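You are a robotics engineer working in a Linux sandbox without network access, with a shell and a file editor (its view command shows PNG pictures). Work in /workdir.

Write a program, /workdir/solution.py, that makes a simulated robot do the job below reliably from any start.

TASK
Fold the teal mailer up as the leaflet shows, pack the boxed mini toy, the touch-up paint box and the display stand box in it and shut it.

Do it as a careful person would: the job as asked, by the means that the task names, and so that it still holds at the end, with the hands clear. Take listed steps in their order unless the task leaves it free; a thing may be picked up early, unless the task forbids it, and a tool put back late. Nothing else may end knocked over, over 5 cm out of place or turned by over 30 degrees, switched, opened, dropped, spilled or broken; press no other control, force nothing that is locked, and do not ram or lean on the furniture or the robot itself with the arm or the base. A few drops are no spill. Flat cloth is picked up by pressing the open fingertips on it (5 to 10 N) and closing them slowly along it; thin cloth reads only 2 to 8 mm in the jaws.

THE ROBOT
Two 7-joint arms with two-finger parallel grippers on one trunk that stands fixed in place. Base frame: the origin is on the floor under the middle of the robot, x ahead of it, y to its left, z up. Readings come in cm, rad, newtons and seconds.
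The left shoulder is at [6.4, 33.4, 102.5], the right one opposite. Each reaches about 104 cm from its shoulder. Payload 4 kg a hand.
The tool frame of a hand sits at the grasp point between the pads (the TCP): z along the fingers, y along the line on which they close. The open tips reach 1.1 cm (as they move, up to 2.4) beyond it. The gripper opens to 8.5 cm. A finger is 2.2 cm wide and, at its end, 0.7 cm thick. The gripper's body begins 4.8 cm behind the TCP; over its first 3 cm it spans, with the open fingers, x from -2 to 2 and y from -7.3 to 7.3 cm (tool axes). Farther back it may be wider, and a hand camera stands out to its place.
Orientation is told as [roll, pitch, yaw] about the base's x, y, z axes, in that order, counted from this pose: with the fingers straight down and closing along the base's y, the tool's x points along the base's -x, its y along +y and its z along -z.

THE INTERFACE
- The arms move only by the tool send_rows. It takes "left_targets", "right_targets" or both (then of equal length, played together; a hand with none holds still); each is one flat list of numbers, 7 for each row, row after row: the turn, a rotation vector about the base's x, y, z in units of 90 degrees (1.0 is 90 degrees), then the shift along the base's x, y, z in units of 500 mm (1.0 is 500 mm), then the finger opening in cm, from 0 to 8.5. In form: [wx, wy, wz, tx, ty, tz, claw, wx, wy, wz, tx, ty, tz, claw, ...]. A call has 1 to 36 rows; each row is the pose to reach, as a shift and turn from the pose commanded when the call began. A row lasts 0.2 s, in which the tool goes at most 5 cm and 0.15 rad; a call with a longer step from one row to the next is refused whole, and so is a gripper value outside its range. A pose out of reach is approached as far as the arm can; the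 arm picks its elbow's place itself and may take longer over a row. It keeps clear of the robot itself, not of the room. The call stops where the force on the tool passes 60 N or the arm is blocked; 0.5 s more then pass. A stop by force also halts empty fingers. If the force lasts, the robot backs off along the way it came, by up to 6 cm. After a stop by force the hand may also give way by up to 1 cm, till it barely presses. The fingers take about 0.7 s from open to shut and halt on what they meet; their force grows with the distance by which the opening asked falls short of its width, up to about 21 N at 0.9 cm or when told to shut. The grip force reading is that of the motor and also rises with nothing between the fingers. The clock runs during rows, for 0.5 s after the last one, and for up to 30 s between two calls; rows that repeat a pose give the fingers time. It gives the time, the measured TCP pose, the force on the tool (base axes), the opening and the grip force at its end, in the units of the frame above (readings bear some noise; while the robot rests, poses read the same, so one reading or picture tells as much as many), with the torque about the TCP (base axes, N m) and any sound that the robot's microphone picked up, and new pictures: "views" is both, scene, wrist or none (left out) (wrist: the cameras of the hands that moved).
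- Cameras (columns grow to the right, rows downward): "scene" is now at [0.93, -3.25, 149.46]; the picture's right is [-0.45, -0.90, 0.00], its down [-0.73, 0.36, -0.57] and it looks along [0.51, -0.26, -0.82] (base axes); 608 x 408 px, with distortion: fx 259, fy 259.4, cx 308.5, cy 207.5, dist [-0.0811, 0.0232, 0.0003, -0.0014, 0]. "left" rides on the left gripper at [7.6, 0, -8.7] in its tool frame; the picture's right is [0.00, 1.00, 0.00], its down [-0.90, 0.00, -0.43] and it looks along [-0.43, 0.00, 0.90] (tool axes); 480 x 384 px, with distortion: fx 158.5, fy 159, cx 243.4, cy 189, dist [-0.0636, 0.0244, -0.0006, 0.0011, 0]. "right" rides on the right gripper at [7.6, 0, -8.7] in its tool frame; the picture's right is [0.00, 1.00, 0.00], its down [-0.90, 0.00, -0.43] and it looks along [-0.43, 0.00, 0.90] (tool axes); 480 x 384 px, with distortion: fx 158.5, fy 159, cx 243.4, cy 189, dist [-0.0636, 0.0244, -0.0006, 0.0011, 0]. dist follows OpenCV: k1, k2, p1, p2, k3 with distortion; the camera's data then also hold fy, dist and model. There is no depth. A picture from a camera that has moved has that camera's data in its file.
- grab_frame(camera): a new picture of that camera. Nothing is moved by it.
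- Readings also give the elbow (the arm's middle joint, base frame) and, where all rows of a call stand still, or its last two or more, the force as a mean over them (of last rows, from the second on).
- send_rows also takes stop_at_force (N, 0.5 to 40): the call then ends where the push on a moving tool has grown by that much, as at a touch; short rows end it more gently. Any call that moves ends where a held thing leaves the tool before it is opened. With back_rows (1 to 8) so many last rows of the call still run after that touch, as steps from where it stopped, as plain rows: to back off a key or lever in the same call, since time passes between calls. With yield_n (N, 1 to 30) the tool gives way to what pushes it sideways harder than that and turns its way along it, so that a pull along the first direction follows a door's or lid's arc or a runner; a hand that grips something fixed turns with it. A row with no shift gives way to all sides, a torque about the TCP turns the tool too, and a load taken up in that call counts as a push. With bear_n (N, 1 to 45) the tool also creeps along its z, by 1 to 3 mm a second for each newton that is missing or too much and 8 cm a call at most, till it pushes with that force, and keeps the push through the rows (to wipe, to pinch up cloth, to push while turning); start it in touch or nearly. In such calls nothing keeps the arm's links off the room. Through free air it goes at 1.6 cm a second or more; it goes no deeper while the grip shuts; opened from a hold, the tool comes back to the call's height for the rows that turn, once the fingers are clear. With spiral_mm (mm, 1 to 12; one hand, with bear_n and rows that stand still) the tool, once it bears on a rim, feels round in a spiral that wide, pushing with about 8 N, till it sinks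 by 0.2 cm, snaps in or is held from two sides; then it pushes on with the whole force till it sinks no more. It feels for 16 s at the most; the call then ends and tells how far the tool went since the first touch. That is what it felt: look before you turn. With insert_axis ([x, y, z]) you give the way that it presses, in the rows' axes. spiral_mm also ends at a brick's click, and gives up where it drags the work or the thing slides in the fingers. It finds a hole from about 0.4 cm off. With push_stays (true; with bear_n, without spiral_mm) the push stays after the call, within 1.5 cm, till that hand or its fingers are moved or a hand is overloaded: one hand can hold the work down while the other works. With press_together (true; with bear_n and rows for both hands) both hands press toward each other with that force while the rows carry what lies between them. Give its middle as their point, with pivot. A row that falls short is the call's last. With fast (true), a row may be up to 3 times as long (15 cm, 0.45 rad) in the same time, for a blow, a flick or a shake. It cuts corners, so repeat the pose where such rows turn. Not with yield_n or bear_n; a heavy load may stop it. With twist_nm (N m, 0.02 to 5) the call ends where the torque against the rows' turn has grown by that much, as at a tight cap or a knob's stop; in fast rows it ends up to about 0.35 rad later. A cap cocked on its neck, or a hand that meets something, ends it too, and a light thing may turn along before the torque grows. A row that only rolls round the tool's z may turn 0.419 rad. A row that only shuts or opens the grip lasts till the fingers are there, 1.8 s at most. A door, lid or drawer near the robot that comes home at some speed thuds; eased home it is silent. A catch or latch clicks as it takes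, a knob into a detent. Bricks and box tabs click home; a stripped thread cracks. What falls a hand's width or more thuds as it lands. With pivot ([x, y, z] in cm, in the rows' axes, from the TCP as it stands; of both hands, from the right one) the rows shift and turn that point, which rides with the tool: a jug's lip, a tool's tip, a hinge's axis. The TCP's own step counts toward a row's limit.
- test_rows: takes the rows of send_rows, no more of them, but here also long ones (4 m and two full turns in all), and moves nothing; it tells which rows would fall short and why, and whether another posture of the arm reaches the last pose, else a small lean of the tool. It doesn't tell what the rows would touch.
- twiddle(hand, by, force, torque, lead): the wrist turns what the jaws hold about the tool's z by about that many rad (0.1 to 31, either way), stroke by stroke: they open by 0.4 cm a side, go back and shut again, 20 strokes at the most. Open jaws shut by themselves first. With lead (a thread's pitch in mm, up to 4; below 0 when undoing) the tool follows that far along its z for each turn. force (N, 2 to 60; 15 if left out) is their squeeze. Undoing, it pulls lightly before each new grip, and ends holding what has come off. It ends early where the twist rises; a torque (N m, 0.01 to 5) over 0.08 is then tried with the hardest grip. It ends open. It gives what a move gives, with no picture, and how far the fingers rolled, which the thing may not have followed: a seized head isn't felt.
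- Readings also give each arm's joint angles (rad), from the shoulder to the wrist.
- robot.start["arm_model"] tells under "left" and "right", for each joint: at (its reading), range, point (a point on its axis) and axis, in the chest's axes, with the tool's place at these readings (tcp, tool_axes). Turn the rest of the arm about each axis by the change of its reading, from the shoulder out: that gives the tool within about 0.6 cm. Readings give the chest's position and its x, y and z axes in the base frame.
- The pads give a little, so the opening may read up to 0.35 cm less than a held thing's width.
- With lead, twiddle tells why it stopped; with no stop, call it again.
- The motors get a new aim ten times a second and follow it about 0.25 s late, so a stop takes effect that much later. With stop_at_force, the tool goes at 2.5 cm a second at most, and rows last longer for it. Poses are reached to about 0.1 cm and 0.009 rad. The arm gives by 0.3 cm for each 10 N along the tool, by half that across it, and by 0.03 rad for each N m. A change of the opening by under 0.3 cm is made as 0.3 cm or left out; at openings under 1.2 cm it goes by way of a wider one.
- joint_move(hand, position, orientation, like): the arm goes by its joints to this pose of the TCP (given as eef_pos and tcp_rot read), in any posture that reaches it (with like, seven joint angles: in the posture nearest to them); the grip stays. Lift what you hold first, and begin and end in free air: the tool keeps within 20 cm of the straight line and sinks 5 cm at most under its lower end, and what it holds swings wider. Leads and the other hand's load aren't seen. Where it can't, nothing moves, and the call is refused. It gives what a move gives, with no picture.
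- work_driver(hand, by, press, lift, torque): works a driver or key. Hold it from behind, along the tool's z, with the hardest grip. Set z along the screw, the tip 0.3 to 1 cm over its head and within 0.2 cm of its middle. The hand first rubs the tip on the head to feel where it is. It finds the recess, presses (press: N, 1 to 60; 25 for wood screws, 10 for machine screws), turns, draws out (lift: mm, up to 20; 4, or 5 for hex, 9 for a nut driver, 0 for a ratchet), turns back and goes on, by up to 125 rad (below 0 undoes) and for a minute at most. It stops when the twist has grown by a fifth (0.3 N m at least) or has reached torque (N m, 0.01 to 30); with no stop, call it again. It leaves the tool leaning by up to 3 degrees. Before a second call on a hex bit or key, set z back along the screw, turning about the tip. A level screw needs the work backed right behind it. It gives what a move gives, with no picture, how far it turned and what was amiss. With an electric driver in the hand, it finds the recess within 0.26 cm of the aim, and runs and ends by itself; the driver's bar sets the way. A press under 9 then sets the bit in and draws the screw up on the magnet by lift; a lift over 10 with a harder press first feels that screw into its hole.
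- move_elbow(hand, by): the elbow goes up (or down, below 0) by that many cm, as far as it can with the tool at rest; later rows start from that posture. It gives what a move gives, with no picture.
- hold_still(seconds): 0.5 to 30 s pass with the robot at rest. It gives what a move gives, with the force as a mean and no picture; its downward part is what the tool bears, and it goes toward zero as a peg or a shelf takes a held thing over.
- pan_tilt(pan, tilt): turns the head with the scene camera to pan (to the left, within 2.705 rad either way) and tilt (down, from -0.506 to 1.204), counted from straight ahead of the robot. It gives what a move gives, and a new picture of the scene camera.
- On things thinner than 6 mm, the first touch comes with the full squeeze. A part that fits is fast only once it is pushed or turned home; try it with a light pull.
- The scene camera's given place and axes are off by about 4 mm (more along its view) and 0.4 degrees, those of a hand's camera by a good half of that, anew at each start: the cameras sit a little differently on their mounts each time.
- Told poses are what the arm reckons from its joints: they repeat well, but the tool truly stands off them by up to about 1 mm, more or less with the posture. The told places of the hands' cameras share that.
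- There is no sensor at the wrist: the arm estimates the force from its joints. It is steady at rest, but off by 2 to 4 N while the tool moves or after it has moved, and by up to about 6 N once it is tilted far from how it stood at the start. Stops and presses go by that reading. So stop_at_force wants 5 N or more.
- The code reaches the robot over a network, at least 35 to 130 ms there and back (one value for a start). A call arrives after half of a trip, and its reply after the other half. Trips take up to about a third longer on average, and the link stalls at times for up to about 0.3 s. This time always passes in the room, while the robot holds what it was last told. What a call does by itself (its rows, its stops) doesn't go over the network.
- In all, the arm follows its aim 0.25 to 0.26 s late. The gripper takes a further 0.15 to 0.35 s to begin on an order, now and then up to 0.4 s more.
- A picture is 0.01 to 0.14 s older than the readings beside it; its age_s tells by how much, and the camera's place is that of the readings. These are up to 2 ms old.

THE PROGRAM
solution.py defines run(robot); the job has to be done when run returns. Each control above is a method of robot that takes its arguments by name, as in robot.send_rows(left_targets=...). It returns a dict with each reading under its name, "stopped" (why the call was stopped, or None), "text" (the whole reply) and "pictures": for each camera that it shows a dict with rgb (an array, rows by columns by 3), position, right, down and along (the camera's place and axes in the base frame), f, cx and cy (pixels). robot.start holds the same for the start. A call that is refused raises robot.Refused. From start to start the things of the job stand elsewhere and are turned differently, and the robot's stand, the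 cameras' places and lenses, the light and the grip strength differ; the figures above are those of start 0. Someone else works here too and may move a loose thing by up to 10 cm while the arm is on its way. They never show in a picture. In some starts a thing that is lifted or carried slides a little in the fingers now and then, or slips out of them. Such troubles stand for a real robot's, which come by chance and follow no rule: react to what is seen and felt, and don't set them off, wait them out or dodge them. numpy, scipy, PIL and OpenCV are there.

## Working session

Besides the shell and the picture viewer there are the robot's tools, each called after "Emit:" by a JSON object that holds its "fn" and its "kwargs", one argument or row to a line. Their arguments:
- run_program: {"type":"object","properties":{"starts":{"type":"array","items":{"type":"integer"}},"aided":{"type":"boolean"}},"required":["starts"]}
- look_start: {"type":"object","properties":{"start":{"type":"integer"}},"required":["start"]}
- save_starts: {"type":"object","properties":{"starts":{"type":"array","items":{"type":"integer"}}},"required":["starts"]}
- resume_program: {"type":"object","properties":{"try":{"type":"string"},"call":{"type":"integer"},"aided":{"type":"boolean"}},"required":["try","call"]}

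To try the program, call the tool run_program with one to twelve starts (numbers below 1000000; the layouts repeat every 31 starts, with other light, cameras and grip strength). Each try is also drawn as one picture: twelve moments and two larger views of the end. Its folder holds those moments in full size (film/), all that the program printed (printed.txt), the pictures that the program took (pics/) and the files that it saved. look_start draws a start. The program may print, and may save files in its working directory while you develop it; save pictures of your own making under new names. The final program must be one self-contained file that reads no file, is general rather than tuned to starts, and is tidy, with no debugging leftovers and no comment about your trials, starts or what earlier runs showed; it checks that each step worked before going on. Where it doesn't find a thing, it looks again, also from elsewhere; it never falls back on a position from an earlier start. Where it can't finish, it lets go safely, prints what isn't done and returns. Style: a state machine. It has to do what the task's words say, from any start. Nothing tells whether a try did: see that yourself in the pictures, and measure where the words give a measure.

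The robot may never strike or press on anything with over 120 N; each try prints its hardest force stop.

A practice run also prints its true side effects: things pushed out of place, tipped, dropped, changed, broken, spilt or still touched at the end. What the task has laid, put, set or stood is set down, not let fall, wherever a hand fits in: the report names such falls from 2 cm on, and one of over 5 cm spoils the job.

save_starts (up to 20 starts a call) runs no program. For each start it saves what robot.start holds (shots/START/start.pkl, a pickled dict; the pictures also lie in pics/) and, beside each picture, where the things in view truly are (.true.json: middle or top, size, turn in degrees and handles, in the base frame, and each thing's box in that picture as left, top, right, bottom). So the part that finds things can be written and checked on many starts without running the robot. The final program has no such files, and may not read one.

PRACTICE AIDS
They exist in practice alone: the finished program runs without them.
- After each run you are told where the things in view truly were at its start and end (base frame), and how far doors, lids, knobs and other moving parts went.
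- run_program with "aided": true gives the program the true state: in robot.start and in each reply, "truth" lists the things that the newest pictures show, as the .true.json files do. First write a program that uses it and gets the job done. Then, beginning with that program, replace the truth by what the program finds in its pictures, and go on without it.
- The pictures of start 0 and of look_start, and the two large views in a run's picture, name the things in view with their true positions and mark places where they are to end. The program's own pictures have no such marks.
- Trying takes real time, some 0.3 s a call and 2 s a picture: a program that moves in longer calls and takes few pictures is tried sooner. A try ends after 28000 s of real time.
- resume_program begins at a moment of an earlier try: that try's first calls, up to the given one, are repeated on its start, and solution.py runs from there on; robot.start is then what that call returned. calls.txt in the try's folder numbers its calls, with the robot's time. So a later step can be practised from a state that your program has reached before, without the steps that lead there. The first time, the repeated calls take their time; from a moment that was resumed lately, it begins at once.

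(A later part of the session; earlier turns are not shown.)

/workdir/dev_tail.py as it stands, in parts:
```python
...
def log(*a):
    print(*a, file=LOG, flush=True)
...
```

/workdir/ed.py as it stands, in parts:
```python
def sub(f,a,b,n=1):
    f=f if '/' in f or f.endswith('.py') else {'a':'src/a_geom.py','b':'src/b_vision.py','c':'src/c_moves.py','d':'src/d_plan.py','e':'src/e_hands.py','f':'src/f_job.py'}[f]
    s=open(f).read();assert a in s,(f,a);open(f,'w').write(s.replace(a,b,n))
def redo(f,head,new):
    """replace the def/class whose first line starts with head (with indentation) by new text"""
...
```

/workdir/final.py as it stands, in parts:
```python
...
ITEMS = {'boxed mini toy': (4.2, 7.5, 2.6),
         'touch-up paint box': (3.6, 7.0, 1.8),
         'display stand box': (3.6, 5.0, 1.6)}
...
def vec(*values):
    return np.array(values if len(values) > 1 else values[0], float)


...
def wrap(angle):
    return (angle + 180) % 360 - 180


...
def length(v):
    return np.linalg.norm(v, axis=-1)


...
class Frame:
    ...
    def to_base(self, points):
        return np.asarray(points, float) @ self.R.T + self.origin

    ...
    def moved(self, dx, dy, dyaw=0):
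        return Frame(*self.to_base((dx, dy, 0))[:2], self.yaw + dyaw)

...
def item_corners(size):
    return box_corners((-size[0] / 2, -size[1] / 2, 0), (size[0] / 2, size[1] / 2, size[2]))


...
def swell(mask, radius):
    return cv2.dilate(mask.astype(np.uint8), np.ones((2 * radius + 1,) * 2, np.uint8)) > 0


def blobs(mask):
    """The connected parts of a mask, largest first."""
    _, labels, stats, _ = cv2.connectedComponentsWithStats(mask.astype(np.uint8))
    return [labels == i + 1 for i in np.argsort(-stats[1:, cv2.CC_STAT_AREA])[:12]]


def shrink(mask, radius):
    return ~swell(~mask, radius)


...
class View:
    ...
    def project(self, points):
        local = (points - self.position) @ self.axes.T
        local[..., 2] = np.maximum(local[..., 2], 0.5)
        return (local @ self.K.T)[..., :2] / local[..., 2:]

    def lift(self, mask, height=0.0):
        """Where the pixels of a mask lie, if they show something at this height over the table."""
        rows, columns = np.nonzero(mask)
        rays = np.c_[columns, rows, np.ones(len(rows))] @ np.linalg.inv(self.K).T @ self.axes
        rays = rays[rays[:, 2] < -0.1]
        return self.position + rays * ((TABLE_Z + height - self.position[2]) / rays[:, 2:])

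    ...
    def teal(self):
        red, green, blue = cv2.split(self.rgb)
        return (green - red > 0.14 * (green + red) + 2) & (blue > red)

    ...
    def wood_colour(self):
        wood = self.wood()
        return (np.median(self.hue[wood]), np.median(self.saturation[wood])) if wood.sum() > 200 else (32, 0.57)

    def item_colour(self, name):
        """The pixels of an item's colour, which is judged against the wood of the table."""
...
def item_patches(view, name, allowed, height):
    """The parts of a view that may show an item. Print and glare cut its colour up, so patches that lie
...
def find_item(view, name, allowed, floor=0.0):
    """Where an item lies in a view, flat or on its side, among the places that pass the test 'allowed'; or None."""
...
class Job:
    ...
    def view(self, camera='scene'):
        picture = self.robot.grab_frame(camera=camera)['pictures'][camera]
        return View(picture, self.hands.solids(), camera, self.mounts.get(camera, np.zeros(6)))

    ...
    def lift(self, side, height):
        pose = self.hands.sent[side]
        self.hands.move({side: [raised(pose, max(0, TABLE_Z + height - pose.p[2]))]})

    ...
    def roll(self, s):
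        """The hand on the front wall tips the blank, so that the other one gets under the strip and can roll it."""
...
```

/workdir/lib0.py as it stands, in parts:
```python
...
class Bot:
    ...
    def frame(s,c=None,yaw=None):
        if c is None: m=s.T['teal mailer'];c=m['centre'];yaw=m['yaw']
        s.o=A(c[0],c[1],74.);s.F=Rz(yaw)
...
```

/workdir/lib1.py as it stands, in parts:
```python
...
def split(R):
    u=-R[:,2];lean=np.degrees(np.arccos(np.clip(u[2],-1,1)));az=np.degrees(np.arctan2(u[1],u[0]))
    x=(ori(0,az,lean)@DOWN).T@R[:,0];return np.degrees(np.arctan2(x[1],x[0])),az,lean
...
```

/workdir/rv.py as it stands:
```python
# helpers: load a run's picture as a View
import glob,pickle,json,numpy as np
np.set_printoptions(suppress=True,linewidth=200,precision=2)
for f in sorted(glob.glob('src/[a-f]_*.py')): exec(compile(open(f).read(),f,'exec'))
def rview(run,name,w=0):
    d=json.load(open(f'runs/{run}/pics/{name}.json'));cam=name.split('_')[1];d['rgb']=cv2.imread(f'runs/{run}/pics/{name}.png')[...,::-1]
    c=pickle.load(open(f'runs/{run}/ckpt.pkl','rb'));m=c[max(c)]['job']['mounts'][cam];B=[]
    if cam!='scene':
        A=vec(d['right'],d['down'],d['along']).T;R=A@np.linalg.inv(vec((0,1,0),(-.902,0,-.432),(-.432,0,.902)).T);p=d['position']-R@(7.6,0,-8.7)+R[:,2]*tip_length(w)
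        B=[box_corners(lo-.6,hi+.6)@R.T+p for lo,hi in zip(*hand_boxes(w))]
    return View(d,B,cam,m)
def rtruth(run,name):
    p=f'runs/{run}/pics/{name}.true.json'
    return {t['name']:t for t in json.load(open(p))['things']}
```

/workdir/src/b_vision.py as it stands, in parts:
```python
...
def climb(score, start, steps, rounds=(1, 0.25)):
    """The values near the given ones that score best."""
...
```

```bash
cd /workdir && cat > mv.py <<'E'
# python3 mv.py RUN name name ... [z=ZOOM] [c=x0,y0,x1,y1] -> v.png
import sys,glob
from PIL import Image
a=[x for x in sys.argv[2:] if '=' not in x];o=dict(x.split('=') for x in sys.argv[2:] if '=' in x);z=float(o.get('z',1))
d=glob.glob('runs/'+sys.argv[1]+'*')[0];ims=[Image.open(glob.glob(f'{d}/pics/{n}*.png')[0]) for n in a]
if 'c' in o: ims=[m.crop(eval(o['c'])) for m in ims]
ims=[m.resize((int(m.width*z),int(m.height*z)),Image.LANCZOS) for m in ims];n=int(o.get('n',2 if len(ims)==4 else 3));w=max(m.width for m in ims);h=max(m.height for m in ims)
out=Image.new('RGB',(w*min(n,len(ims)),h*(-(-len(ims)//n))))
for i,m in enumerate(ims): out.paste(m,(w*(i%n),h*(i//n)))
out.save('v.png')
E
python3 mv.py 046_start5 116 124 125 126
```

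```text
(no output)
```

View /workdir/v.png

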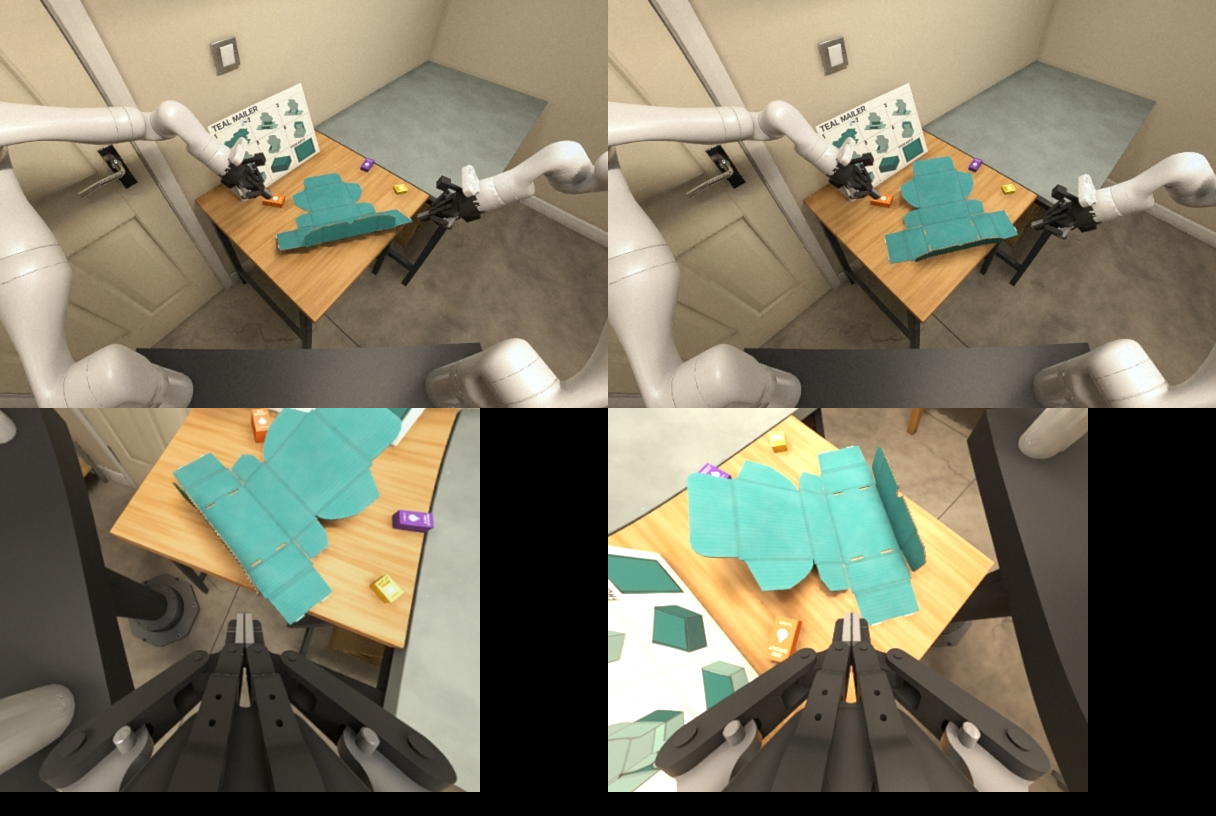

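```bash
cd /workdir && ls runs/046_start1/pics | grep png | sed -n 1,32p | tr '\n' ' '; echo; grep -n grab runs/046_start1/calls.txt | sed -n 1,30p | cut -d: -f2 | cut -d' ' -f1 | tr '\n' ' '; cat vt2.py
```

```text
000_left.png 000_right.png 000_scene.png 001_scene.png 002_right.png 003_left.png 008_scene.png 009_right.png 010_left.png 013_right.png 025_scene.png 026_right.png 027_left.png 030_left.png 036_scene.png 037_right.png 038_left.png 041_left.png 042_scene.png 051_scene.png 052_right.png 053_left.png 056_left.png 062_scene.png 063_right.png 064_left.png 067_left.png 078_scene.png 079_right.png 080_left.png 082_scene.png 090_scene.png 
1 2 3 6 7 8 10 19 20 21 23 28 29 30 32 33 40 41 42 44 49 50 51 53 62 63 64 66 73 74 from rv import *
import vt
E=[]
for n in range(31):
    st,T=vt.start(n);V=[View(st['pictures'][c],vt.boxes(st),c) for c in CAMERAS];m=T['teal mailer'];fr=Frame(*m['centre'][:2],m['yaw']);tune_cameras(V,fr);tb=Table(V[0],fr);o=''
    for k in ITEMS:
        t=T.get(k);r=find_item(V[0],k,lambda p:tb.inside(p)>-25 and tb.gap(p)>0)
        if not t: continue
        if r is None: o+=f' {k[:7]} none';continue
        d=length(r.frame.origin[:2]-t['centre'][:2]);a=abs(wrap(2*(r.frame.yaw-t['yaw']))/2)
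        if r.in_sight>.85: E.append((d,a))
        if d>1 or a>10 or r.size!=ITEMS[k]: o+=f' {k[:7]} d{d:.1f} a{a:.0f} q{r.quality:.2f}/{r.in_sight:.2f} {r.size!=ITEMS[k]}'
    if o: print(n,o)
print(len(E),np.percentile(E,(50,90,100),axis=0))
```

```bash
cd /workdir && python3 mv.py 046_start1 030_left 041_left 042_scene 056_left
```

```text
(no output)
```

View /workdir/v.png

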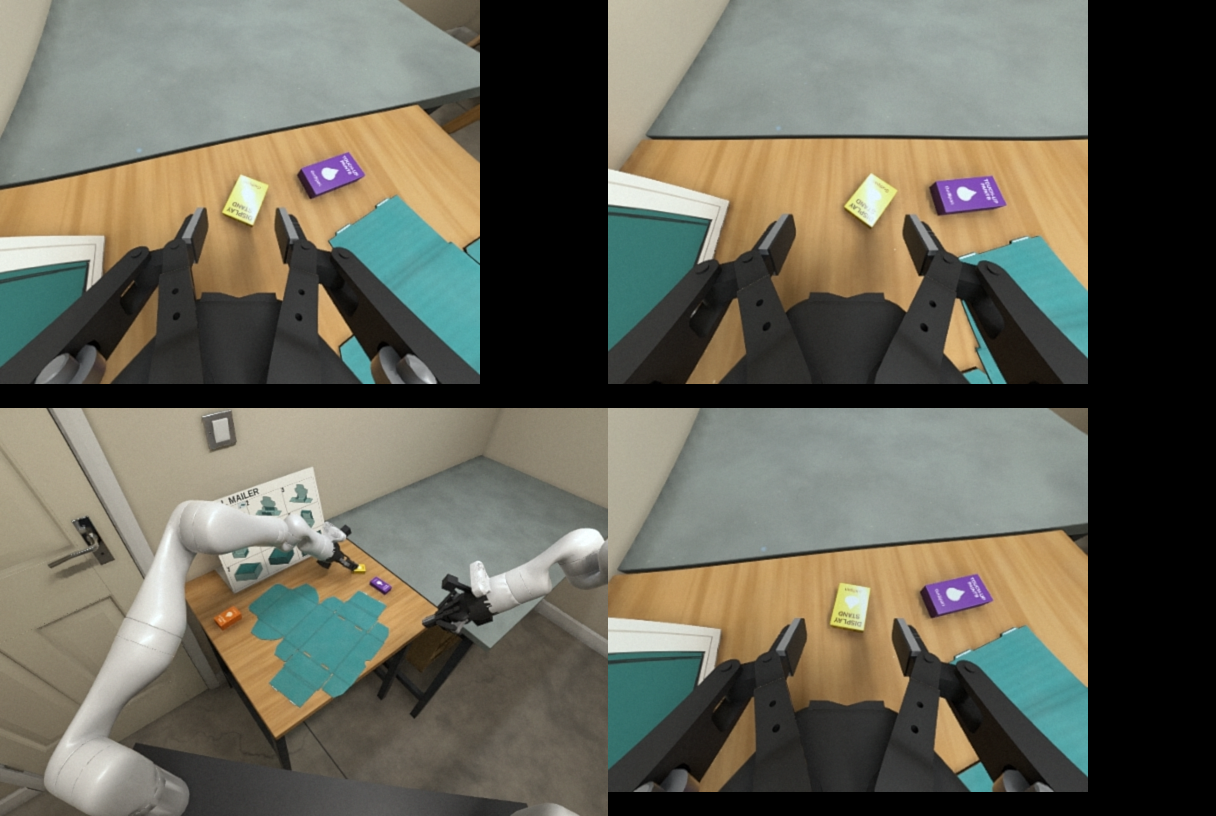

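```bash
cd /workdir && cat > t1.py <<'E'
from rv import *
name='display stand box';out=[]
for pic,w in (('030_left',5.6),('041_left',8.5),('056_left',7)):
    v=rview('046_start1',pic,w);c=vec(86,-4.8,74);al=lambda p:length(p-c)<16
    r=find_item(v,name,al);print(pic,v.wood_colour(),r and (r.frame.origin,r.frame.yaw,r.size,r.quality,r.in_sight))
    u=v.project(c).astype(int);sl=np.s_[u[1]-45:u[1]+45,u[0]-45:u[0]+45]
    ps=[p for p in item_patches(v,name,al,.8)];print([p.sum() for p in ps])
    row=[v.rgb[sl].astype(np.uint8)]+[np.dstack([m[sl]*255]*3).astype(np.uint8) for m in ([v.item_colour(name)]+ps+[ps[0]*0]*4)[:4]]
    out.append(np.hstack(row))
    for dy in (-15,-8,0,8): print([tuple(np.round([v.hue[y,x],v.saturation[y,x],v.value[y,x]],2).tolist()) for y,x in ((u[1]+dy,u[0]+dx) for dx in (-8,0,8,30))])
cv2.imwrite('v.png',cv2.resize(np.vstack(out)[...,::-1],None,fx=2.5,fy=2.5,interpolation=0))
E
python3 t1.py
```

```text
030_left (np.float32(34.952003), np.float32(0.48841107)) (array([87.37, -2.89, 74.  ]), np.float64(135.99921924650388), (3.6, 5.0, 1.6), np.float64(0.5769450256800457), np.float64(0.7524264120922832))
[np.int64(317), np.int64(92)]
[(70.69000244140625, 0.2800000011920929, 0.9599999785423279), (162.60000610351562, 0.07000000029802322, 0.9800000190734863), (68.98999786376953, 0.2199999988079071, 0.8999999761581421), (34.08000183105469, 0.47999998927116394, 0.7799999713897705)]
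[(70.22000122070312, 0.30000001192092896, 0.9599999785423279), (195.32000732421875, 0.09000000357627869, 1.0), (150.97000122070312, 0.07000000029802322, 0.9700000286102295), (34.08000183105469, 0.44999998807907104, 0.800000011920929)]
[(66.2300033569336, 0.3100000023841858, 0.9300000071525574), (116.22000122070312, 0.07000000029802322, 0.9800000190734863), (161.6999969482422, 0.07000000029802322, 0.9700000286102295), (34.869998931884766, 0.4399999976158142, 0.8299999833106995)]
[(62.459999084472656, 0.3199999928474426, 0.8700000047683716), (69.2300033569336, 0.17000000178813934, 0.8199999928474426), (188.22999572753906, 0.07999999821186066, 0.9800000190734863), (35.810001373291016, 0.4300000071525574, 0.6600000262260437)]
041_left (np.float32(34.81492), np.float32(0.49093366)) None
[np.int64(205), np.int64(201)]
[(62.02000045776367, 0.30000001192092896, 0.8999999761581421), (159.7899932861328, 0.07000000029802322, 0.9700000286102295), (70.55000305175781, 0.23000000417232513, 0.9300000071525574), (35.16999816894531, 0.46000000834465027, 0.800000011920929)]
[(71.88999938964844, 0.2800000011920929, 0.9599999785423279), (193.7899932861328, 0.09000000357627869, 1.0), (186.55999755859375, 0.07999999821186066, 0.9800000190734863), (35.11000061035156, 0.44999998807907104, 0.800000011920929)]
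[(61.220001220703125, 0.23000000417232513, 0.800000011920929), (183.6999969482422, 0.07999999821186066, 0.9800000190734863), (88.18000030517578, 0.15000000596046448, 0.9700000286102295), (34.79999923706055, 0.4399999976158142, 0.800000011920929)]
[(69.79000091552734, 0.23999999463558197, 0.8999999761581421), (170.80999755859375, 0.05999999865889549, 0.9200000166893005), (83.12999725341797, 0.17000000178813934, 0.9700000286102295), (35.189998626708984, 0.44999998807907104, 0.800000011920929)]
056_left (np.float32(34.85894), np.float32(0.4925421)) (array([87.54, -4.3 , 74.  ]), np.float64(27.180130663100694), (3.6, 5.0, 1.6), np.float64(0.9682795698924731), np.float64(0.9958294093905556))
[np.int64(691), np.int64(1312), np.int64(1557)]
[(133.3699951171875, 0.07000000029802322, 0.9300000071525574), (167.05999755859375, 0.07000000029802322, 0.9300000071525574), (34.83000183105469, 0.47999998927116394, 0.6700000166893005), (35.13999938964844, 0.4699999988079071, 0.7799999713897705)]
[(129.2100067138672, 0.05999999865889549, 0.9200000166893005), (171.9199981689453, 0.07000000029802322, 0.9300000071525574), (33.459999084472656, 0.47999998927116394, 0.6700000166893005), (35.189998626708984, 0.44999998807907104, 0.7900000214576721)]
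[(71.68000030517578, 0.27000001072883606, 0.8999999761581421), (149.02000427246094, 0.05999999865889549, 0.9200000166893005), (33.459999084472656, 0.47999998927116394, 0.6399999856948853), (35.91999816894531, 0.4300000071525574, 0.7900000214576721)]
[(63.290000915527344, 0.25999999046325684, 0.8500000238418579), (81.4800033569336, 0.12999999523162842, 0.9100000262260437), (34.08000183105469, 0.47999998927116394, 0.6399999856948853), (35.540000915527344, 0.4300000071525574, 0.6100000143051147)]
```

View /workdir/v.png

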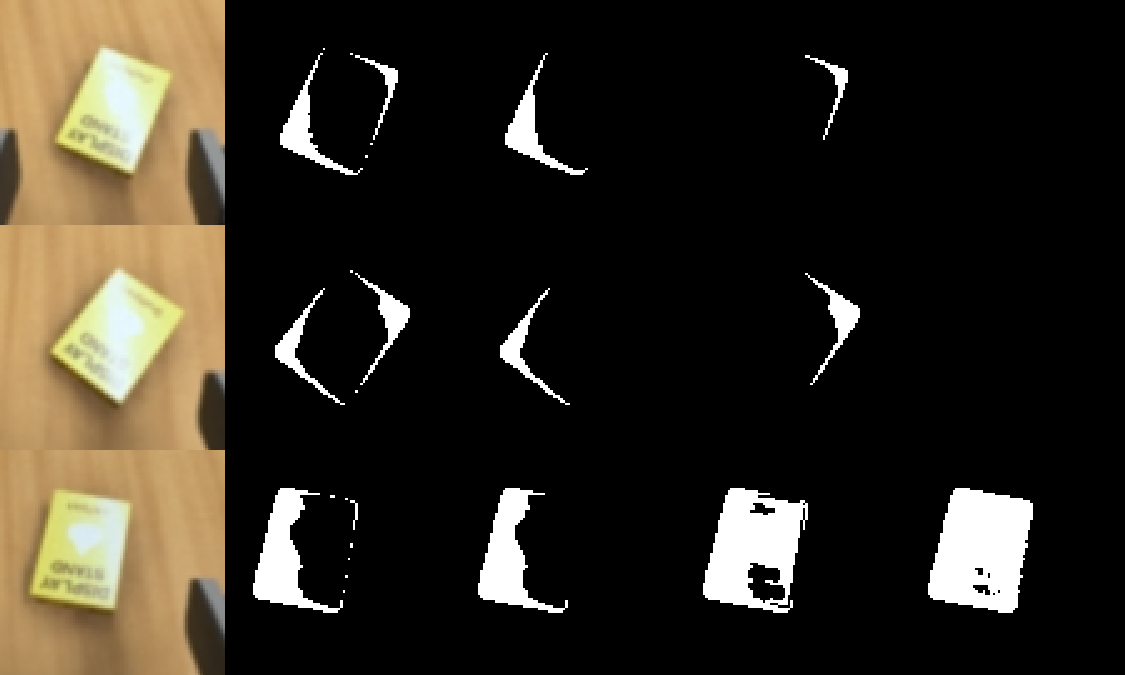

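```bash
cd /workdir && ls runs/046_start1/pics | head -8; cat ed.py; ls *.py | tr '\n' ' '
```

```text
000_left.json
000_left.png
000_right.json
000_right.png
000_scene.json
000_scene.png
001_scene.json
001_scene.png
def sub(f,a,b,n=1):
    f=f if '/' in f or f.endswith('.py') else {'a':'src/a_geom.py','b':'src/b_vision.py','c':'src/c_moves.py','d':'src/d_plan.py','e':'src/e_hands.py','f':'src/f_job.py'}[f]
    s=open(f).read();assert a in s,(f,a);open(f,'w').write(s.replace(a,b,n))
def redo(f,head,new):
    """replace the def/class whose first line starts with head (with indentation) by new text"""
    f={'a':'src/a_geom.py','b':'src/b_vision.py','c':'src/c_moves.py','d':'src/d_plan.py','e':'src/e_hands.py','f':'src/f_job.py'}.get(f,f)
    L=open(f).read().split('\n');I=[i for i,l in enumerate(L) if l.startswith(head)];assert len(I)==1,(head,I)
    i=I[0];ind=len(head)-len(head.lstrip());j=i+1
    while j<len(L) and (not L[j].strip() or len(L[j])-len(L[j].lstrip())>ind): j+=1
    while not L[j-1].strip(): j-=1
    if not new.strip():
        while j<len(L) and not L[j].strip(): j+=1
    L[i:j]=new.strip('\n').split('\n') if new.strip() else [];open(f,'w').write('\n'.join(L))
armdata.py clr.py des.py dev.py dev_tail.py ed.py exp.py final.py geo.py jt.py lay.py lg.py lib0.py lib1.py mock.py mock2.py mockjob.py mv.py ops.py ops_v1.py res.py rv.py sh.py smoke.py solution.py t.py t1.py vt.py vt2.py x1.py x2.py x3.py x_grip.py 
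```

```bash
cd /workdir && cat > vt3.py <<'E'
# all recorded close-ups: python3 vt3.py RUNGLOB...
from rv import *
import sys,os,re
def pics(d):
    calls=[int(l.split()[0]) for l in open(d+'/calls.txt') if 'grab_frame' in l];P=sorted(p for p in os.listdir(d+'/pics') if p.endswith('.png') and not p.startswith('000'))
    return dict(zip(calls[::-1],[p[:-4] for p in P][::-1]))
if __name__=='__main__':
  Q=[]
  for d in sorted(sum((glob.glob('runs/'+g+'*') for g in sys.argv[1:]),[])):
    P=pics(d)
    for l in open(d+'/log.txt'):
        m=re.match(r'  (\d+) \S*pick>travel ([lr])\d+ .* w([\d.]+)',l)
        if m and int(m[1])+1 in P:
            p=P[int(m[1])+1];v=rview(d[5:],p,float(m[3]));c=v.position+v.axes[2]*(75-v.position[2])/v.axes[2][2]
            R=[(r.quality,k,r) for k in ITEMS for r in [find_item(v,k,lambda x:length((x-c)[:2])<7)] if r]
            if not R: print(d,p,'NONE');continue
            q,k,r=max(R,key=lambda x:x[0]);Q.append(q)
            if q<.9 or r.in_sight<.9 or r.size!=ITEMS[k]: print(d[5:],p,k[:7],f'q{q:.2f}/{r.in_sight:.2f}',r.size!=ITEMS[k])
  print(len(Q),np.percentile(Q,(0,10,50)))
E
python3 - <<'E'
from ed import *
redo('b','def item_patches(','''
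def item_patches(view, name, allowed, height):
    """The parts of a view that may show an item. Print and glare cut its colour up, so patches that lie
    close are taken together, both without and with the pale spots that touch them."""
    colour, span = shrink(swell(view.item_colour(name), 1), 1), length(vec(ITEMS[name]))
    pale = (view.saturation < view.wood_colour()[1] - 0.1) & ~view.teal()
    labellings = [cv2.connectedComponents((colour | (pale & (view.value > least))).astype(np.uint8))[1]
                  for least in (0.85, 0.7, 0.4)]
    patches = [(patch, view.lift(patch, height)) for patch in blobs(colour)]
    patches = [(patch, points.mean(axis=0)) for patch, points in patches if len(points) > 15]
    patches = [(patch, middle) for patch, middle in patches if allowed(middle)]
    for first, middle in patches:
        joined = np.any([patch for patch, other in patches
                         if length(other - middle) < 0.55 * ITEMS[name][1] and patch.sum() > 0.12 * first.sum()], axis=0)
        yield joined
        for labels in labellings:
            grown = np.isin(labels, labels[joined])
            if 1.03 < grown.sum() / joined.sum() < 15 and length(view.lift(grown, height) - middle).max() < 1.3 * span:
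                joined = grown
                yield joined
''')
E
OMP_NUM_THREADS=1 python3 vt3.py 044 046 & OMP_NUM_THREADS=1 python3 vt2.py; wait
```

```text
0  touch-u d0.5 a14 q0.93/0.97 False display d0.4 a12 q0.95/0.99 False
6  touch-u d1.1 a2 q0.98/0.98 False
8  touch-u d0.3 a15 q0.94/0.98 False
12  display d1.3 a14 q1.00/0.77 False
20  boxed m d1.3 a61 q0.84/0.93 False
21  boxed m d1.9 a18 q1.00/0.48 False
26  touch-u d1.1 a0 q0.99/0.98 False
27  display d0.9 a11 q1.00/0.72 False
87 [[ 0.4   1.58]
 [ 0.78  6.17]
 [ 1.32 60.9 ]]
044_start0 367_right boxed m q1.00/0.03 False
044_start4 288_right boxed m q1.00/0.03 False
046_start4 287_left boxed m q0.82/1.00 False
046_start5 380_left boxed m q0.79/1.00 False
71 [0.79 0.95 0.99]
```

```bash
cd /workdir && cat > t1.py <<'E'
from rv import *
name='boxed mini toy';out=[]
for run,pic,w in (('046_start4','287_left',7.7),('046_start5','380_left',7.7)):
    v=rview(run,pic,w);c=v.position+v.axes[2]*(75-v.position[2])/v.axes[2][2];al=lambda p:length(p-c)<7
    r=find_item(v,name,al);print(pic,v.wood_colour(),r and (r.frame.origin,r.frame.yaw,r.size,r.quality,r.in_sight))
    u=v.project(r.frame.origin).astype(int);sl=np.s_[u[1]-65:u[1]+55,u[0]-50:u[0]+50]
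    ps=[p for p in item_patches(v,name,al,.8)];print([p.sum() for p in ps])
    im=v.rgb.astype(np.uint8);cv2.polylines(im,[cv2.convexHull(v.project(r.frame.to_base(item_corners(r.size))).round().astype(np.int32))],1,(0,0,255))
    row=[im[sl]]+[np.dstack([m[sl]*255]*3).astype(np.uint8) for m in ([v.item_colour(name)]+ps+[ps[0]*0]*4)[:4]]
    out.append(np.hstack(row))
cv2.imwrite('v.png',cv2.resize(np.vstack(out)[...,::-1],None,fx=2.2,fy=2.2,interpolation=0))
E
python3 t1.py
```

```text
287_left (np.float32(32.781727), np.float32(0.54399264)) (array([55.29, 23.79, 74.  ]), np.float64(143.25684448184936), (4.2, 7.5, 2.6), np.float64(0.8196879150066401), np.float64(0.9972522506236668))
[np.int64(1941), np.int64(2213)]
380_left (np.float32(31.418861), np.float32(0.58601904)) (array([67.33, 13.07, 74.  ]), np.float64(175.21340606740742), (4.2, 7.5, 2.6), np.float64(0.785804332047217), np.float64(0.9980680386392272))
[np.int64(2115), np.int64(2356)]
```

View /workdir/v.png

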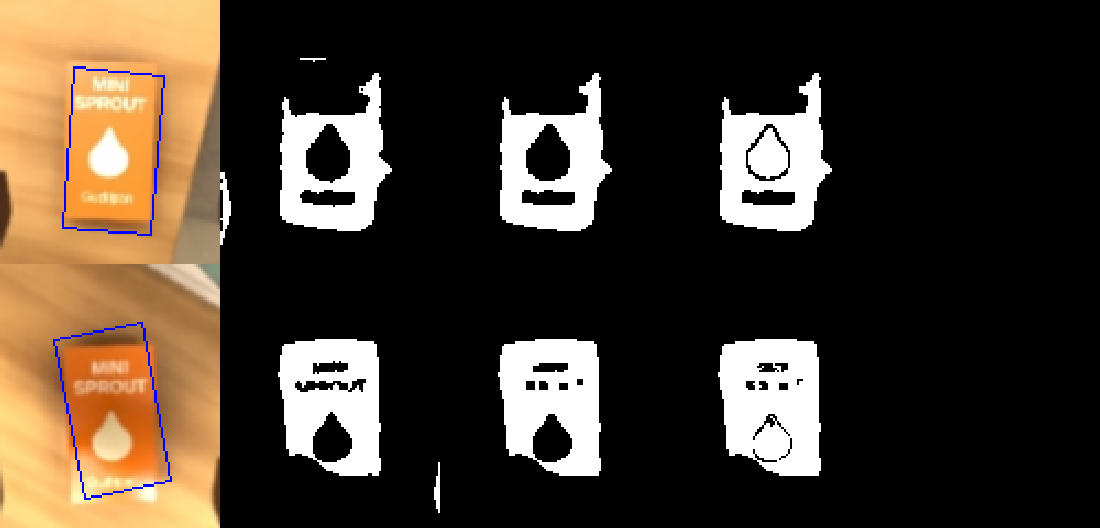

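```bash
cd /workdir && cat >> src/b_vision.py <<'E'


def fit_top(view, found):
    """Refines an item's place, seen from close by, by the edges of its top, which shade and glare don't shift."""
    corners = item_corners(found.size)[[1, 3, 7, 5]]
    edges = list(zip(corners, np.roll(corners, -1, axis=0)))
    rim = vec([np.linspace(a, b, 24)[2:-2] for a, b in edges])
    outward = vec([(a + b) * (1, 1, 0) / length((a + b)[:2]) for a, b in edges])[:, None]

    def score(values):
        pixels = (view.project(found.frame.moved(*values).to_base(rim + way * outward)) for way in (-0.13, 0.13))
        inner, outer = (cv2.remap(view.rgb, p.astype(np.float32), None, cv2.INTER_LINEAR) for p in pixels)
        return 10 * np.sqrt(length(inner - outer)).sum()
    shifts = np.linspace(-0.75, 0.75, 11)
    start = max(product(shifts, shifts, range(-12, 13, 3)), key=score)
    return found._replace(frame=found.frame.moved(*climb(score, start, (0.1, 0.1, 1.5))))
E
python3 - <<'E'
from ed import *
sub('vt3.py',"            if q<.9 or","""            t=vt.start(int(d.split('start')[1]))[1][k];r2=fit_top(v,r)
            if length(r.frame.origin[:2]-t['centre'][:2])<1.2:
                e=[(length(x.frame.origin[:2]-t['centre'][:2]),abs(wrap(2*(x.frame.yaw-t['yaw']))/2)) for x in (r,r2)];E.append(np.ravel(e))
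                if e[1][0]>.5 or e[1][1]>2.5: print('  ',d[5:],p,k[:7],np.ravel(e))
            if q<.9 or""")
sub('vt3.py',"  Q=[]","  Q=[];E=[];import vt")
sub('vt3.py',"max(R,key=lambda x:x[0])","max(R,key=lambda x:x[0]*x[2].in_sight)")
open('vt3.py','a').write("  print(len(E),np.percentile(E,(50,90,100),axis=0))\n")
E
OMP_NUM_THREADS=1 python3 vt3.py 044 046
```

```text
046_start4 287_left boxed m q0.82/1.00 False
046_start5 380_left boxed m q0.79/1.00 False
71 [0.79 0.95 0.99]
49 [[0.13 0.4  0.14 0.16]
 [0.29 1.35 0.26 0.55]
 [0.57 9.21 0.35 1.13]]
```

```bash
cd /workdir && cat mockjob.py mall.sh; grep -n "class \|def " smoke.py
```

```text
class MJob(Job):
    def view(s,camera='scene'): return None
    def survey(s):
        m=s.robot.T['teal mailer'];s.frame=Frame(*m['centre'][:2],m['yaw']);pic=s.robot.start['pictures']['scene']
        V=[View(s.robot.start['pictures'][c],s.hands.solids(),c) for c in CAMERAS];tune_cameras(V,s.frame)
        s.table=Table(V[0],s.frame);s.planner=Planner(s.hands.arms,s.table)
        s.true={k:Found(Frame(*s.robot.T[k]['centre'][:2],s.robot.T[k]['yaw']),ITEMS[k],1,1) for k in ITEMS};s.first=dict(s.true),s.frame;s.places=[]
        s.look();s.find_items(None);return 'clear the way'
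    def look(s):
        if s.angles.get('rocked'): s.settle()
        s.stand_by()
    def check_unmoved(s): pass
    def is_packed(s,name,v): return name in s.packed
    def find_items(s,v,needed=0): s.items={k:f for k,f in s.true.items() if k not in s.packed}
    def pick(s,name,grasp):
        global find_item
        find_item=lambda *a,**k:s.true[name]
        s.picking=name;Job.pick(s,name,grasp);s.picking=None
    def park(s,name,*a):
        ok=Job.park(s,name,*a);s.note.append(('park ' if ok else 'NOPARK ')+name.split()[-2]+('*' if s.state=='pack' else ''))
        if ok: s.true[name]=s.items[name]
        elif s.state=='pack': s.tries['pack']=99
        return ok
    def roll(s,side):
        Job.roll(s,side)
    def lock(s,side):
        Job.lock(s,side);return True
    def front_wall(s):
        s.edge=s.frame;s.er=max(s.planner.room_for(front_work,x,s.frame.origin,s.frame.yaw)[0] for x in SIDES);r=Job.front_wall(s)
        if r: s.note.append('edge(%.0f %.0f %.0f)r%.1f'%(s.frame.x,s.frame.y,s.frame.yaw,s.er))
        return r
    def carry_mailer(s,p):
        for k,c in s.outlines_of_items().items():
            if s.planner.in_the_way(s.frame,p,c) and s.state=='work place': s.note.append('HIT '+k.split()[-2])
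        s.places.append(p);s.note.append('carry(%.0f %.0f %.0f)r%.1f/%.1f'%(p.x,p.y,p.yaw,s.planner.wall_room(p.origin,p.yaw)[0],s.planner.lid_room(p.origin,p.yaw)[0]));Job.carry_mailer(s,p)
export OMP_NUM_THREADS=1 OPENBLAS_NUM_THREADS=1
echo $@ | tr ' ' '\n' | xargs -P2 -I{} sh -c 'python3 mock2.py {} > tmp/m_{} 2>&1'
for n in $@; do grep -v "^The mailer" tmp/m_$n | uniq | cut -c1-190; done
4:def grab_frame(s,camera):
9:    def draw(P,c):
17:class SJob(Job):
18:    def look(s):
20:    def pick(s,name,grasp):
22:    def put_down(s,*a,**k):
26:    def lock(s,side):
28:def main(n):
```

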